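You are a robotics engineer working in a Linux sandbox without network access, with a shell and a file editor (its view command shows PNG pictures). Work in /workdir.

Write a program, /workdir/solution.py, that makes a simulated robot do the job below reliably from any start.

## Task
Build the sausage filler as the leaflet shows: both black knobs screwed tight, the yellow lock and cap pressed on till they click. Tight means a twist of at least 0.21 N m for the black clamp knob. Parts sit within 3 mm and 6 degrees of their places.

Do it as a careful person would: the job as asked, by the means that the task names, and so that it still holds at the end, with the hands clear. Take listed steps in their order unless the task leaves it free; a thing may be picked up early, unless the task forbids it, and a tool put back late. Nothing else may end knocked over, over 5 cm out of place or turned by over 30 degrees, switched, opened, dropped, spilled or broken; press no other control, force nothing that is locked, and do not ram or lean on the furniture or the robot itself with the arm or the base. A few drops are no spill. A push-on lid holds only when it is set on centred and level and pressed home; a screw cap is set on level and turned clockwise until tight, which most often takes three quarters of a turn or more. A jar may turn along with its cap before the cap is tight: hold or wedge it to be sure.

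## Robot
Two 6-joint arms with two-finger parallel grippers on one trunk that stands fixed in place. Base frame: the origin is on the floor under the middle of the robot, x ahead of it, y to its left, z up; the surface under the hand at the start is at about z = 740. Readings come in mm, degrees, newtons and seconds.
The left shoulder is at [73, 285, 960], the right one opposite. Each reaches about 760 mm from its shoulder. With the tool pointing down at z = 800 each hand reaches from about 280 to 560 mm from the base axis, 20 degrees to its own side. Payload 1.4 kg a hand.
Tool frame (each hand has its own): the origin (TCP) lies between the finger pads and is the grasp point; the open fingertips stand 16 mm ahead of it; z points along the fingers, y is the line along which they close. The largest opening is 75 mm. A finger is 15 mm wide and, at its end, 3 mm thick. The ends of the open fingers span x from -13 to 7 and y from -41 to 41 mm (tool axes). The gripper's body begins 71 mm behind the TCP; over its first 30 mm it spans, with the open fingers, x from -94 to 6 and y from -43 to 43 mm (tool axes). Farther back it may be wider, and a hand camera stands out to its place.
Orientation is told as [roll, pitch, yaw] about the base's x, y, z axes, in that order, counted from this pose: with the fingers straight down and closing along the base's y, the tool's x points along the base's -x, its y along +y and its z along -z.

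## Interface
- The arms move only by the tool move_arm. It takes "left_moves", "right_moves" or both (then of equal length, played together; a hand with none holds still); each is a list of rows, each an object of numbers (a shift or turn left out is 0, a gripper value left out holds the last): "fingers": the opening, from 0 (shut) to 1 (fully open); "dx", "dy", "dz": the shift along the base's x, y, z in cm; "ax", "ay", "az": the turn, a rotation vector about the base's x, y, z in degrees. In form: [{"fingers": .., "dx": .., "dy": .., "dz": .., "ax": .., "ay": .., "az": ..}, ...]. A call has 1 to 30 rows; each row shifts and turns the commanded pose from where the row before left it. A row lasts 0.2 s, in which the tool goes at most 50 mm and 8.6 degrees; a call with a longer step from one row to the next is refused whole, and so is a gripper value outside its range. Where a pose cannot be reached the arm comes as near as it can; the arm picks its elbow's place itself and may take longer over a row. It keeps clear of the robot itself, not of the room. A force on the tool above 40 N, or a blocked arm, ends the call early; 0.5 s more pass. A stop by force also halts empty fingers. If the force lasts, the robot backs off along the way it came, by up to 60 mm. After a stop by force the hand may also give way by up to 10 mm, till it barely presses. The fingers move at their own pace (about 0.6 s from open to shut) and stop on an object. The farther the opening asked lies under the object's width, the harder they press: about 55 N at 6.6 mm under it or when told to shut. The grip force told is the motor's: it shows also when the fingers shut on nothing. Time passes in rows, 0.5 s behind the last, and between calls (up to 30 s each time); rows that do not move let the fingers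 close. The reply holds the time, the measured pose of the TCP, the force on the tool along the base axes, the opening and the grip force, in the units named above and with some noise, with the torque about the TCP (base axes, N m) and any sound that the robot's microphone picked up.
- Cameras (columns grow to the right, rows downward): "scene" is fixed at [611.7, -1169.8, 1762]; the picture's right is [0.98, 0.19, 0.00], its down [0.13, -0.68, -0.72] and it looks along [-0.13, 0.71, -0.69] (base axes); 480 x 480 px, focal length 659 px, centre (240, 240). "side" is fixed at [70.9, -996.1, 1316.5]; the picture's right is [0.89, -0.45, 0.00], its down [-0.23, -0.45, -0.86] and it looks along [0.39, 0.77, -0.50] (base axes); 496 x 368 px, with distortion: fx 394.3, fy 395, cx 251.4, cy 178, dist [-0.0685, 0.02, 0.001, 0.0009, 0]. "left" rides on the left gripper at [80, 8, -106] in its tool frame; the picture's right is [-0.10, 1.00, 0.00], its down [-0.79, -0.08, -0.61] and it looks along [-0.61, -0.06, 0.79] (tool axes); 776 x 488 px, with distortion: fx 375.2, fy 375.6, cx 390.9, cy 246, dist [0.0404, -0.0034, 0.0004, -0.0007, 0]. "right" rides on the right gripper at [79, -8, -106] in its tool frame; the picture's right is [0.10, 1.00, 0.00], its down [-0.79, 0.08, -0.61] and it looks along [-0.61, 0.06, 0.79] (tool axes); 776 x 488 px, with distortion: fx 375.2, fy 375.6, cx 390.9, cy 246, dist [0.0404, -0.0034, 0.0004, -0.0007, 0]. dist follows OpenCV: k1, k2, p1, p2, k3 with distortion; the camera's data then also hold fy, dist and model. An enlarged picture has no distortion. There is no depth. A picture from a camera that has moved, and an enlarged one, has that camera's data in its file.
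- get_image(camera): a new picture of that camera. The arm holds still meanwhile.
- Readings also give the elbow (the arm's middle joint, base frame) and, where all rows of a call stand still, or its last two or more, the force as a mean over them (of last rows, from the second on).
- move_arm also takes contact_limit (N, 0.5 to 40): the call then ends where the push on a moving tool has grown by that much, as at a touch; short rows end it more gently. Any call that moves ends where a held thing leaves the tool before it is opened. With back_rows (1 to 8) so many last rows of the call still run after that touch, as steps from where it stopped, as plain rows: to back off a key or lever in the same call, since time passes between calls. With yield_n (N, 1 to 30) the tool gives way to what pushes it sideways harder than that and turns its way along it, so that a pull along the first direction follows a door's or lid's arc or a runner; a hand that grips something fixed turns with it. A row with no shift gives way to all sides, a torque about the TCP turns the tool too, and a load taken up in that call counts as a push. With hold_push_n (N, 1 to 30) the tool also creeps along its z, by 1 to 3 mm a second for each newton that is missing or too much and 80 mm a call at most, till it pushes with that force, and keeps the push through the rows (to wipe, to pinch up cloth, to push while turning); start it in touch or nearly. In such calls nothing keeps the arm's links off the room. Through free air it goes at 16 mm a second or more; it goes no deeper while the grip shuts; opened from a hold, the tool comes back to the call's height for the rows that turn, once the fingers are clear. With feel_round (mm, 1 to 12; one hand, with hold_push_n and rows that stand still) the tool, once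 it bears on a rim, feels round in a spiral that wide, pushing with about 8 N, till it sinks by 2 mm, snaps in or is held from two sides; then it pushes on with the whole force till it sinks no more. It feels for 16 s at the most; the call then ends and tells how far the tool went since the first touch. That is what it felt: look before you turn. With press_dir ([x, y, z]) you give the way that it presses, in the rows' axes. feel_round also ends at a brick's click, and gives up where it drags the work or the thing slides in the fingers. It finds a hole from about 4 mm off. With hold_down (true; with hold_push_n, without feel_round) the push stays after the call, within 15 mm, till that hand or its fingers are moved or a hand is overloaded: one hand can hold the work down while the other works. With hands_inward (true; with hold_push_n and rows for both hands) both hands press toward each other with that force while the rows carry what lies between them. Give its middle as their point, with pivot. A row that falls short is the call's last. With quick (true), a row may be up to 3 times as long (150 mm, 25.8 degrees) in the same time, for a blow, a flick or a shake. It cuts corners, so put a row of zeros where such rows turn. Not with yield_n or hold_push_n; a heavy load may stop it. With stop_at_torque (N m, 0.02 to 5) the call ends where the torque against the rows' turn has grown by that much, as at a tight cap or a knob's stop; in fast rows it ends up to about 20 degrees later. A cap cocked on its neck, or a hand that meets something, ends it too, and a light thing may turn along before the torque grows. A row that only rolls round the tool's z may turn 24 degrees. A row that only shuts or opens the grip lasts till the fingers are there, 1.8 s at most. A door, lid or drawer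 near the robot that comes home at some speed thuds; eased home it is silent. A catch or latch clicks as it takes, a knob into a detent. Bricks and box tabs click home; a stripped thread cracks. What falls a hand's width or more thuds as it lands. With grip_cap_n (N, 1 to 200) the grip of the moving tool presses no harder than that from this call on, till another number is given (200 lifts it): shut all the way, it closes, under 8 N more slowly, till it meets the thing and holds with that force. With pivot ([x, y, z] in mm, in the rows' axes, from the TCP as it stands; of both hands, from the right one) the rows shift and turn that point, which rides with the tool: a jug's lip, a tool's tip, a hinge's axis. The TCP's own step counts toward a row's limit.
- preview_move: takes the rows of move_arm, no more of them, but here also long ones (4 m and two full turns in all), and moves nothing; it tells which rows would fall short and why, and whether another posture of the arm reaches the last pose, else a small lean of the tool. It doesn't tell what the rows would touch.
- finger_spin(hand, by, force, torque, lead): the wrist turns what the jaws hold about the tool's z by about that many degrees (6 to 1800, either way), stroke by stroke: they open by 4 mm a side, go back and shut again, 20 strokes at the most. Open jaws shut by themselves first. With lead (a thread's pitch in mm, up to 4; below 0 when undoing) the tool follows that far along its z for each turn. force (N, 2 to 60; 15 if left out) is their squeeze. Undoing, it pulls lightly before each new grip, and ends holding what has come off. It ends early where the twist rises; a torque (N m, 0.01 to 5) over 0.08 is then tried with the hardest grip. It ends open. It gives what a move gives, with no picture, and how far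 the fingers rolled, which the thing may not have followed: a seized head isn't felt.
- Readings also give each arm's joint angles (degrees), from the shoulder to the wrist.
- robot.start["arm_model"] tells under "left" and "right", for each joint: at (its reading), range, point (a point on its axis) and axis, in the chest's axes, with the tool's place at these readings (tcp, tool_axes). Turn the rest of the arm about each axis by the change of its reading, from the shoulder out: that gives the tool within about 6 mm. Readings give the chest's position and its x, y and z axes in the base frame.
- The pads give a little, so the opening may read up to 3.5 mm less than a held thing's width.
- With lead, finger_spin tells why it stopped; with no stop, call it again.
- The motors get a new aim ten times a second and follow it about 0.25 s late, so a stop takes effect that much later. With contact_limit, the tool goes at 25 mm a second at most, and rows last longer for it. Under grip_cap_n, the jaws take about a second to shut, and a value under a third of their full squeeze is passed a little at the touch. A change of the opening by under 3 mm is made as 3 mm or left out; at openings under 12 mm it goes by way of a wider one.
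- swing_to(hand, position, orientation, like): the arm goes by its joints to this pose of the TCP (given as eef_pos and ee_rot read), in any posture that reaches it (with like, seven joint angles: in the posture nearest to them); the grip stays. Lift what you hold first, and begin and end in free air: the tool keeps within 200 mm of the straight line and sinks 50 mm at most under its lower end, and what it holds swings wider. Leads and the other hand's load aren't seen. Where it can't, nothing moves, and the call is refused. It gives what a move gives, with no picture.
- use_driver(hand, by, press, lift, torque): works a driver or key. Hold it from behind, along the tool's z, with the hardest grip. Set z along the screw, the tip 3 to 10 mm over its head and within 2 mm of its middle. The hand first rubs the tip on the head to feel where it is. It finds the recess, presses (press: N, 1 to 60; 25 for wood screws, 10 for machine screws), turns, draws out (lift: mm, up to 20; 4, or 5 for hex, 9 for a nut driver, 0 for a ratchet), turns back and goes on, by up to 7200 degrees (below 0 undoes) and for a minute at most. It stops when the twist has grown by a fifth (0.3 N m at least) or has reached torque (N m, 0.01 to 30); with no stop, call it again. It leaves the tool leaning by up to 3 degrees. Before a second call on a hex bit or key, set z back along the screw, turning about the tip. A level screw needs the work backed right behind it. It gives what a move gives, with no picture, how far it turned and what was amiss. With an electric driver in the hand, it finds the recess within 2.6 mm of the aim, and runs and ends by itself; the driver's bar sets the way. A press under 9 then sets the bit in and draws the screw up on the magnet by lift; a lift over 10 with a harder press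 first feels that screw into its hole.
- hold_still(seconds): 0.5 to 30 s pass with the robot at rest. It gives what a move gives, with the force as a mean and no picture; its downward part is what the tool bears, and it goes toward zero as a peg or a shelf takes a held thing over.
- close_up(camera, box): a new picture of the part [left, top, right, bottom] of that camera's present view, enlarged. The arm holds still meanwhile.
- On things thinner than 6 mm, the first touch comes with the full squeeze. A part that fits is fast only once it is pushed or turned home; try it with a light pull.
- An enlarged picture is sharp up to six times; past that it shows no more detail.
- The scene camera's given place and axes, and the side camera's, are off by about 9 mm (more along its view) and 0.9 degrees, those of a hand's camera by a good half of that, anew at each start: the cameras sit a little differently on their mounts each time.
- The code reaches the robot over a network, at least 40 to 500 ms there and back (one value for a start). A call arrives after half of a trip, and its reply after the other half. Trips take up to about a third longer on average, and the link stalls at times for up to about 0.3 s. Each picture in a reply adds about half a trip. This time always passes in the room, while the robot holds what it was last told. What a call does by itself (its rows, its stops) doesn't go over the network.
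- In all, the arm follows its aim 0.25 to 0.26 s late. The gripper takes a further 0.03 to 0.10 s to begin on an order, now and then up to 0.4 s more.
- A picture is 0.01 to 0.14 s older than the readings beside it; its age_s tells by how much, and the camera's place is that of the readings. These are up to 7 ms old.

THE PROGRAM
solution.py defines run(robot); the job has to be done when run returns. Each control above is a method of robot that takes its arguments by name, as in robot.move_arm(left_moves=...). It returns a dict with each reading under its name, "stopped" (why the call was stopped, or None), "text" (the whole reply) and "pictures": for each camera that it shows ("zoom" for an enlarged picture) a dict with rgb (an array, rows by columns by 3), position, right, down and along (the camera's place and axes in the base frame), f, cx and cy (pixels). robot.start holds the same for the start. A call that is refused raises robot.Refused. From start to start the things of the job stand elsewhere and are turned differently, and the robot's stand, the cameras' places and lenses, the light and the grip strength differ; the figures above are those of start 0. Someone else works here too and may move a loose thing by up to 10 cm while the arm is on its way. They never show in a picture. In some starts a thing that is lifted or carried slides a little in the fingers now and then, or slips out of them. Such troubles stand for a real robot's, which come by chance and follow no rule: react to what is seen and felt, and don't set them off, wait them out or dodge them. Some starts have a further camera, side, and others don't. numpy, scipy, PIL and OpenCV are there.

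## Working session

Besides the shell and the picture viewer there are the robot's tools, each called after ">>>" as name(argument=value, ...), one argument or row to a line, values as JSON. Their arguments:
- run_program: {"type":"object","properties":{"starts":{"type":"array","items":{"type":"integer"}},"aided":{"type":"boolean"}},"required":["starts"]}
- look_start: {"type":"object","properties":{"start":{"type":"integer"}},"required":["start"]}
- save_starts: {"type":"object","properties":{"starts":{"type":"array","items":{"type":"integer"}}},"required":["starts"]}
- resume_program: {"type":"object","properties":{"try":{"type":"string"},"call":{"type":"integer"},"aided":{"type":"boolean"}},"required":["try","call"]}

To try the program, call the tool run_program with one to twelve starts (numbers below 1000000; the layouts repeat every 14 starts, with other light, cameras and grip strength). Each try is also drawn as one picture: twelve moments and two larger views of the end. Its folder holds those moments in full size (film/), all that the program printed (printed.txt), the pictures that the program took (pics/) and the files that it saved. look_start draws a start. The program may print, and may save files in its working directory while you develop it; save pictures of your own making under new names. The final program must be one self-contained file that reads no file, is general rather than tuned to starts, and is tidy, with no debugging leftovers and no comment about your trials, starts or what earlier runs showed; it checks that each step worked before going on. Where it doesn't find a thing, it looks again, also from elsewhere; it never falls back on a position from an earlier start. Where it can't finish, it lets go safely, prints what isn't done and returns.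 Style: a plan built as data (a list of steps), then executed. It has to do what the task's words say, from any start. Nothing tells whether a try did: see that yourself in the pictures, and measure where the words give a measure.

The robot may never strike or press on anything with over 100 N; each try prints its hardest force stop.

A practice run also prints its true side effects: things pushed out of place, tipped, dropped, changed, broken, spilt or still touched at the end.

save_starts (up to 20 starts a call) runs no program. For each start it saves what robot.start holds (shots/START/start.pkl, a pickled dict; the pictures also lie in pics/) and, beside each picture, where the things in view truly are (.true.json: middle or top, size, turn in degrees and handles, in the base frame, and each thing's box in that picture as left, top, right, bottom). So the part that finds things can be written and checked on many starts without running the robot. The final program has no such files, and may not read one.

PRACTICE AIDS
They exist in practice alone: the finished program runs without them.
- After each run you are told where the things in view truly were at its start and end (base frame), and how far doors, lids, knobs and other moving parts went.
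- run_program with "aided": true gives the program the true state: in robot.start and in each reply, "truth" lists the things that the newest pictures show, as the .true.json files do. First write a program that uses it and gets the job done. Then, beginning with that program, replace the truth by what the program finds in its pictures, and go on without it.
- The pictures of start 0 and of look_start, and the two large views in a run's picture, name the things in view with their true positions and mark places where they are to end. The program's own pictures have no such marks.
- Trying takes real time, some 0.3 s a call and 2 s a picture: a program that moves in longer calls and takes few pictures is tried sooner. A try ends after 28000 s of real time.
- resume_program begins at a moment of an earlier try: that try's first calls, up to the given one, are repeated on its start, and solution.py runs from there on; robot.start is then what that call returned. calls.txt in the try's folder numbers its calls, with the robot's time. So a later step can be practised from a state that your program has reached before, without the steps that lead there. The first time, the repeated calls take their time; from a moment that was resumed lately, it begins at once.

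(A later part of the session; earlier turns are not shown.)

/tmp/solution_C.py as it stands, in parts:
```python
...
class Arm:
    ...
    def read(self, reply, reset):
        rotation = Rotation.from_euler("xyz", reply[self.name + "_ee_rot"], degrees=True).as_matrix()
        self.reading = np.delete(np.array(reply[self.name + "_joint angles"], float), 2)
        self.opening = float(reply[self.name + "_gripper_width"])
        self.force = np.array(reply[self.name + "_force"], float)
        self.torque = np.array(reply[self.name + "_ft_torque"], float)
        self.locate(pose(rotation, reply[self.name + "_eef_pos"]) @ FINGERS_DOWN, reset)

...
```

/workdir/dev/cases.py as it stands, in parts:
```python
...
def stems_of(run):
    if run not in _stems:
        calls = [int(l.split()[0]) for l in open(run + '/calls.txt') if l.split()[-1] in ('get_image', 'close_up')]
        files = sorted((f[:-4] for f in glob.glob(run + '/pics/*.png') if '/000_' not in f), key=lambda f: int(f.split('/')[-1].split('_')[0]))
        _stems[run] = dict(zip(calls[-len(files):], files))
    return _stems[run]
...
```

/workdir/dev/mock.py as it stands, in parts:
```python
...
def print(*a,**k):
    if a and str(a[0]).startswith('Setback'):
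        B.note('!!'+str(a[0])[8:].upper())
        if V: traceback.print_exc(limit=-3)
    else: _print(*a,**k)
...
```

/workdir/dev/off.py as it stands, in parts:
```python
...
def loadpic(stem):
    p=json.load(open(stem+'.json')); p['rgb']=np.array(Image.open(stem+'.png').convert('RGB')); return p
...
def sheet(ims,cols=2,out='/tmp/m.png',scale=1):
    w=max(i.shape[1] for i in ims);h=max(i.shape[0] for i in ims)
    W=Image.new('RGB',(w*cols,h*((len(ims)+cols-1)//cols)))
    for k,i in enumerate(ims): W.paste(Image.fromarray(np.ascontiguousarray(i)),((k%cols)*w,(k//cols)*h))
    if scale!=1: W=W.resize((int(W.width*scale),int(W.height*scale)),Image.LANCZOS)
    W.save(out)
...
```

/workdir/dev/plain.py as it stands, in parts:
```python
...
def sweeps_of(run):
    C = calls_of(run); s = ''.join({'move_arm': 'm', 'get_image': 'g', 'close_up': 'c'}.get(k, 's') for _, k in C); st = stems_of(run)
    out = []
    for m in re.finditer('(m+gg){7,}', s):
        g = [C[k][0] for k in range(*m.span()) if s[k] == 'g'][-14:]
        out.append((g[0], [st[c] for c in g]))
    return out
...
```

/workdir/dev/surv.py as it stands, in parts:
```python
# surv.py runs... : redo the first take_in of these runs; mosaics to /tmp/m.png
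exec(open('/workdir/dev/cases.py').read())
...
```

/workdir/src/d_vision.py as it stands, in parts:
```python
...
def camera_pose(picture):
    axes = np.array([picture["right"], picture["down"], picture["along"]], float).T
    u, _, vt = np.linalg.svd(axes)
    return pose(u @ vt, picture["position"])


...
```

View /workdir/runs/057_start102/film.png

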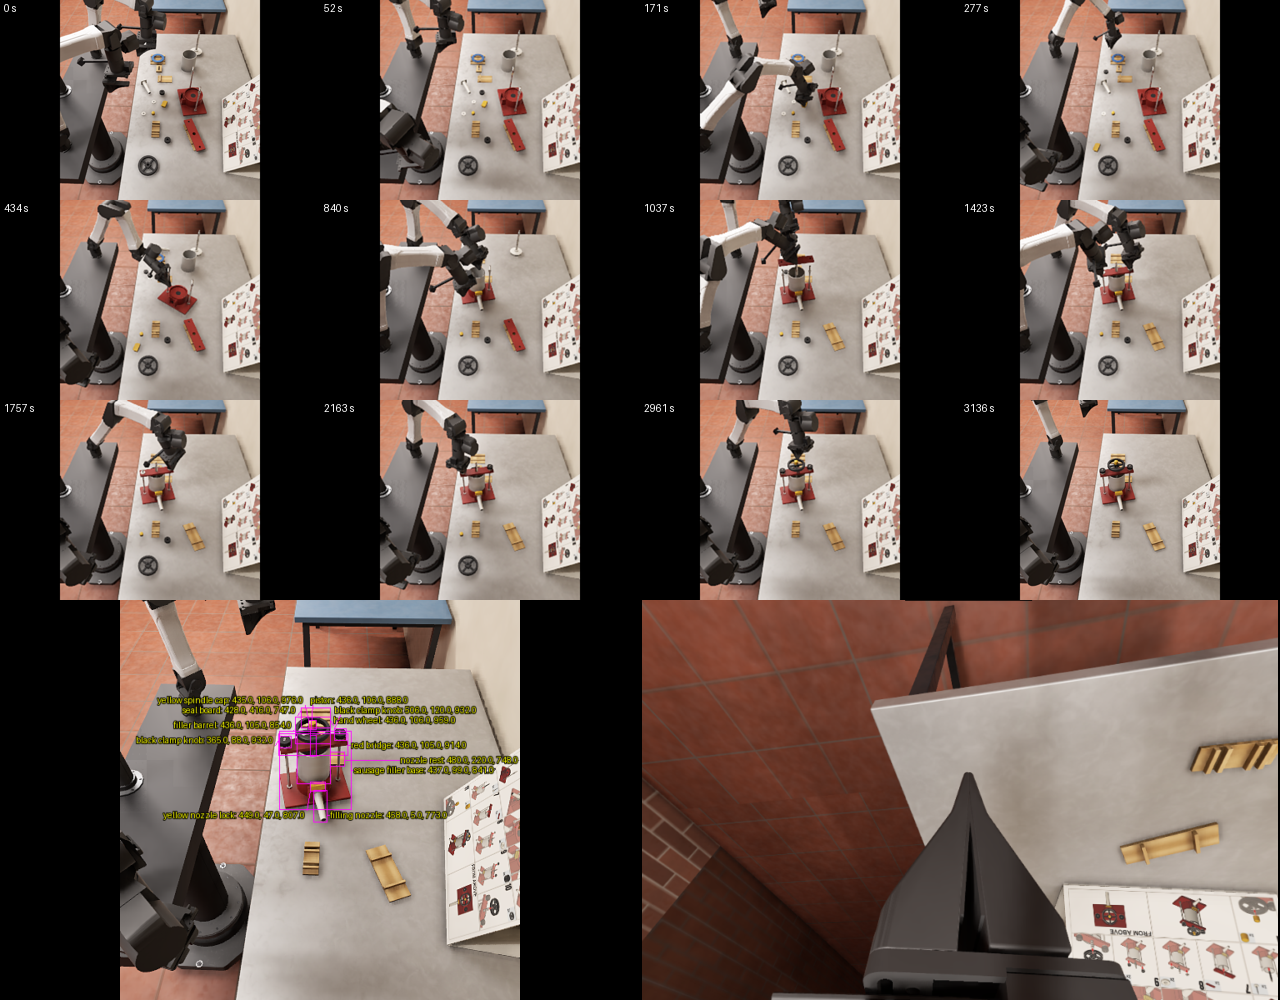

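View /workdir/runs/057_start100/film.png

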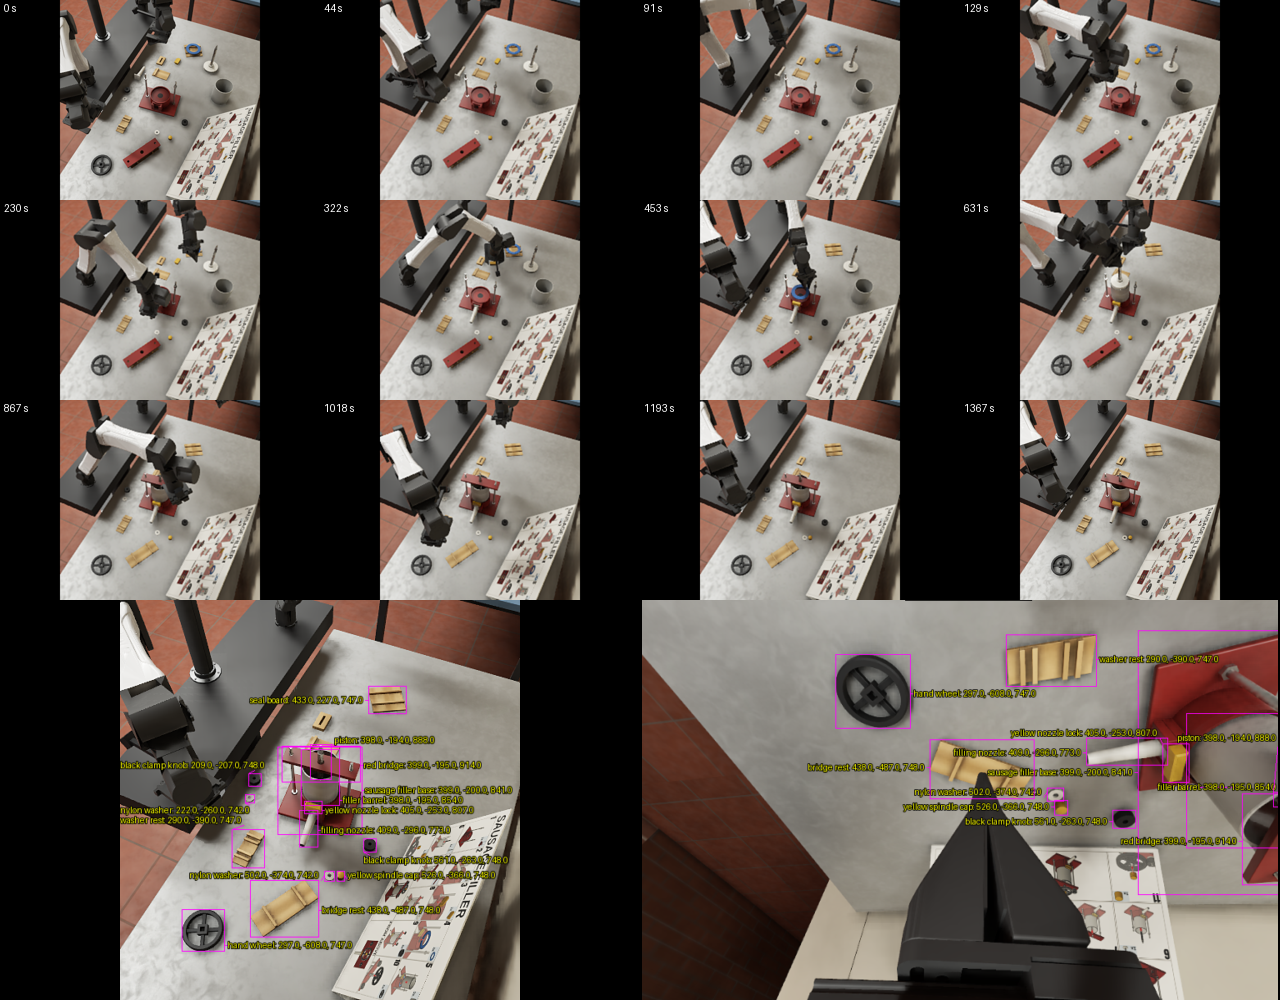

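```bash
cd /workdir && export OMP_NUM_THREADS=1 OPENBLAS_NUM_THREADS=1 && cat > /tmp/r11.py <<'EOF'
exec(open('/workdir/dev/plain.py').read())
def lone(run,after):
    st=stems_of(run); sw={s for _,S in sweeps_of(run) for s in S}
    return [(c,s) for c,s in sorted(st.items()) if c>after and s not in sw]
def tile(c,s,w=485):
    p=loadpic(s); im=np.ascontiguousarray(cv2.resize(p['rgb'],(w,int(w*.629)))[::-1,::-1]); cv2.putText(im,'%d'%c,(4,20),0,.7,(0,255,0),2); return im
ims=[]
for n in (95,102):
    run='/workdir/runs/057_start%d'%n; L=lone(run,900)[-10:]; print(n,[(c,s.split('/')[-1],np.round(loadpic(s)['position']).tolist()) for c,s in L]); ims+=[tile(*L[k]) for k in (1,2,3,6)]
sheet(ims,4,'/tmp/m.png'); ims=[]
run='/workdir/runs/057_start100'; L=lone(run,380); print([c for c,s in L]); sheet([tile(*l,388) for l in L[-20:]],4,'/tmp/m2.png')
run='/workdir/runs/057_start103'; L=lone(run,600); print([c for c,s in L]); sheet([tile(*l,310) for l in L[-35:]],5,'/tmp/m3.png')
EOF
python3 /tmp/r11.py
```

```text
95 [(1029, '1093_zoom', [208.0, 102.0, 1144.0]), (1030, '1094_zoom', [208.0, 102.0, 1144.0]), (1036, '1100_right', [344.0, -257.0, 1102.0]), (1067, '1131_right', [345.0, -250.0, 1101.0]), (1098, '1163_right', [345.0, -247.0, 1100.0]), (1129, '1194_right', [346.0, -244.0, 1100.0]), (1160, '1226_right', [344.0, -249.0, 1101.0]), (1191, '1258_right', [345.0, -244.0, 1101.0]), (1222, '1289_right', [344.0, -250.0, 1100.0]), (1253, '1321_right', [344.0, -252.0, 1101.0])]
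102 [(1062, '1130_zoom', [256.0, -26.0, 1127.0]), (1063, '1131_zoom', [256.0, -26.0, 1127.0]), (1069, '1137_left', [349.0, 160.0, 1100.0]), (1100, '1169_left', [350.0, 157.0, 1097.0]), (1133, '1203_left', [346.0, 154.0, 1098.0]), (1164, '1234_left', [348.0, 156.0, 1098.0]), (1195, '1266_left', [350.0, 156.0, 1097.0]), (1226, '1297_left', [349.0, 153.0, 1098.0]), (1259, '1331_left', [348.0, 157.0, 1097.0]), (1290, '1363_left', [348.0, 154.0, 1098.0])]
[385, 390, 391, 392, 393, 399, 401, 435, 437, 471, 473, 508, 510, 544, 546, 581, 583, 617, 619, 653, 655]
[639, 640, 641, 642, 643, 644, 645, 646, 691, 692, 693, 694, 695, 696, 697, 698, 699, 700, 701, 702, 705, 706, 707, 708, 709, 710, 711, 712, 713, 714, 715, 716, 762, 763, 764, 765, 766, 767, 768, 769, 770, 771, 772, 773, 776, 777, 778, 779, 780, 781, 782, 783, 784, 785, 786, 787, 818, 828, 829, 831, 832, 834, 835, 837, 838, 840, 841, 843, 844, 846, 847, 880, 881, 882, 883, 884, 885, 886, 887, 890, 891, 892, 893, 894, 895, 896, 897, 898, 899, 900, 901, 902, 903, 904, 905, 908, 909, 910, 911, 912, 913, 914, 915, 960, 961, 962, 963, 964, 965, 966, 967, 968, 969, 970, 971, 974, 975, 976, 977, 978, 979, 980, 981, 982, 983, 984, 985, 1016, 1018, 1023, 1030, 1059]
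```

View /tmp/m.png

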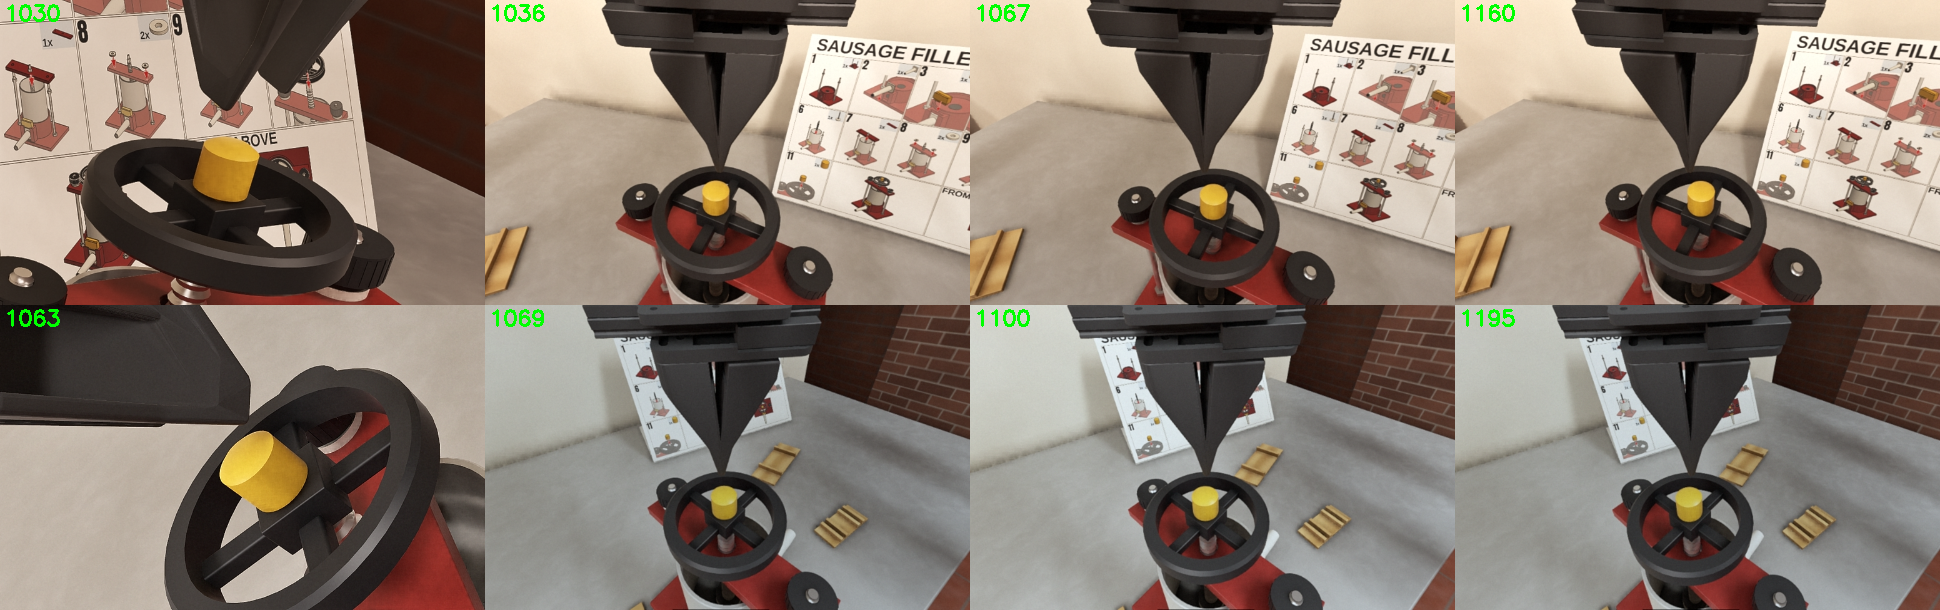

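View /tmp/m2.png

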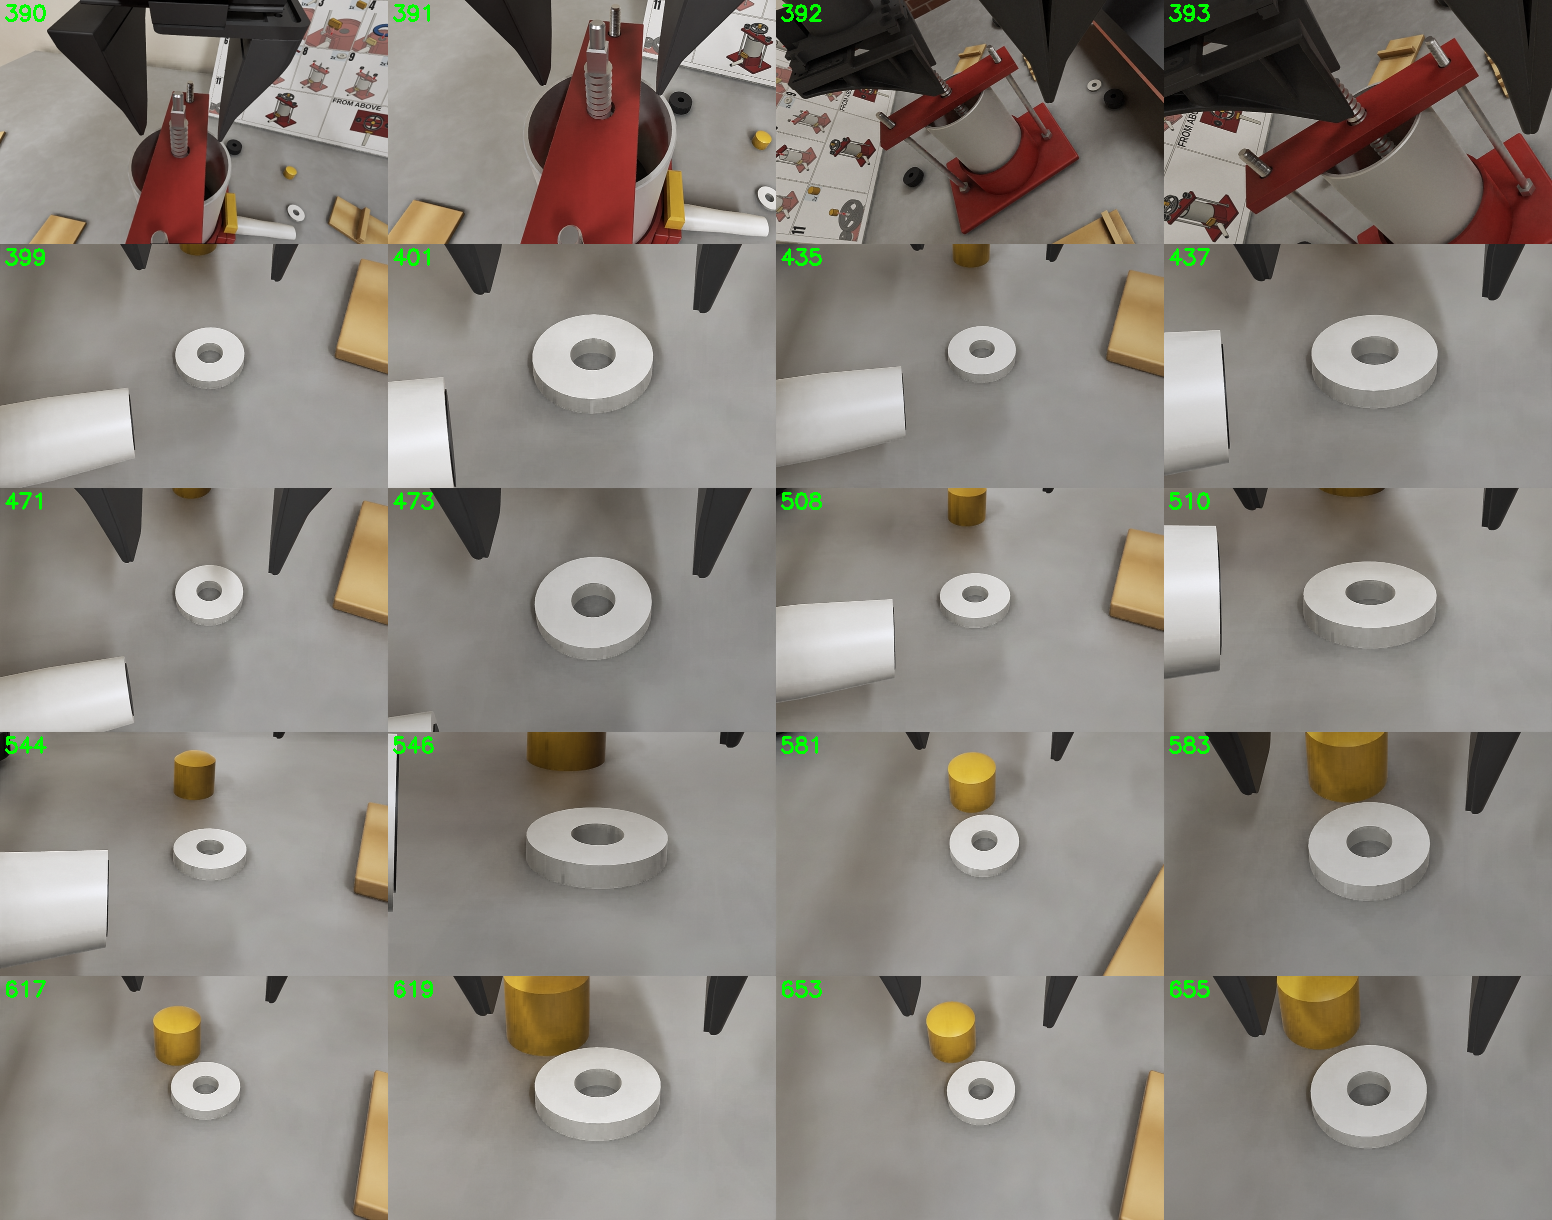

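View /tmp/m3.png

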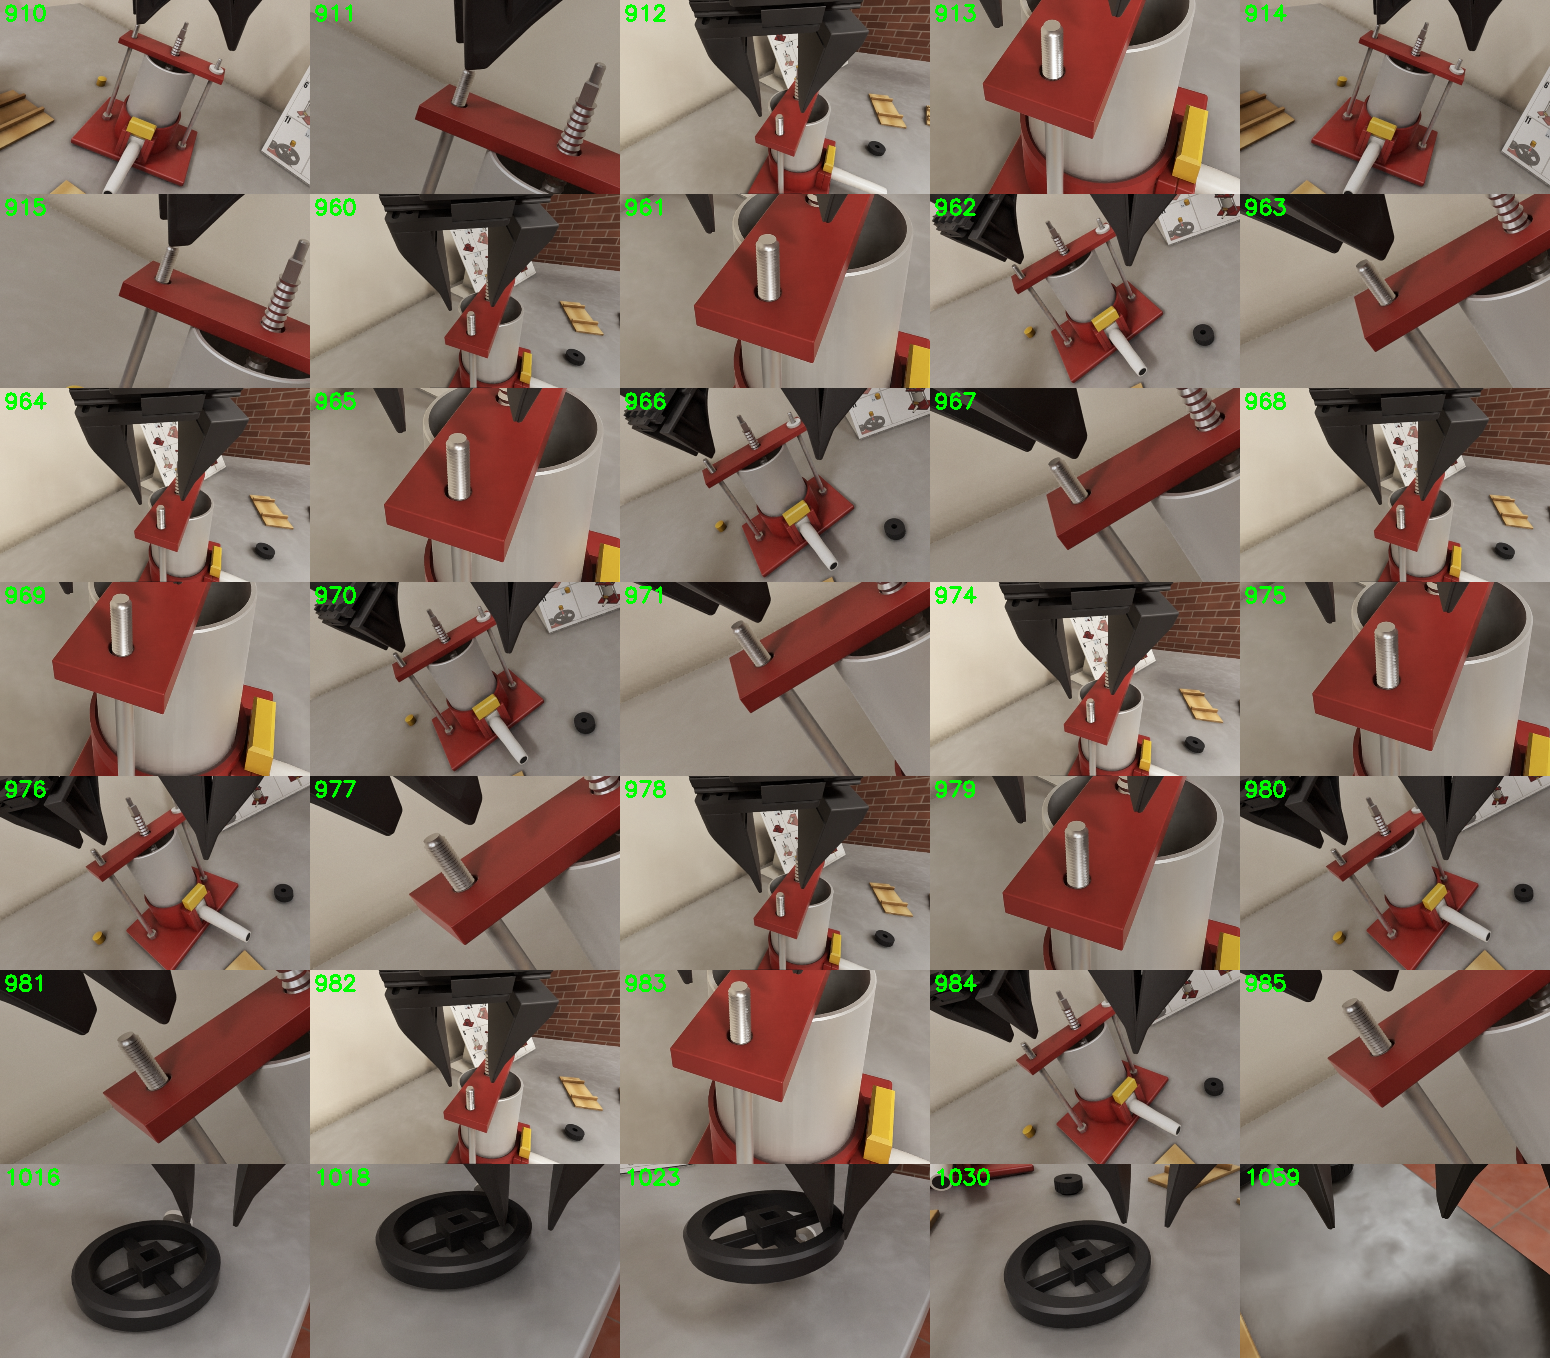

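```bash
cd /workdir; ls; wc -l src/*.py; md5sum solution.py /tmp/solution_C.py
```

```text
__pycache__
build.sh
dev
mont.py
pics
runs
shots
solution.py
src
start0
truth.py
   102 src/a_geometry.py
   173 src/b_shapes.py
   312 src/c_parts.py
   243 src/d_vision.py
   236 src/e_arm.py
    90 src/f_calibration.py
    82 src/i_rig.py
   114 src/j_survey.py
   314 src/k_scene.py
   582 src/l_planning.py
   843 src/m_skills.py
    59 src/n_plan.py
  3150 total
745660106ea22711413dba803d855f19  solution.py
745660106ea22711413dba803d855f19  /tmp/solution_C.py
```

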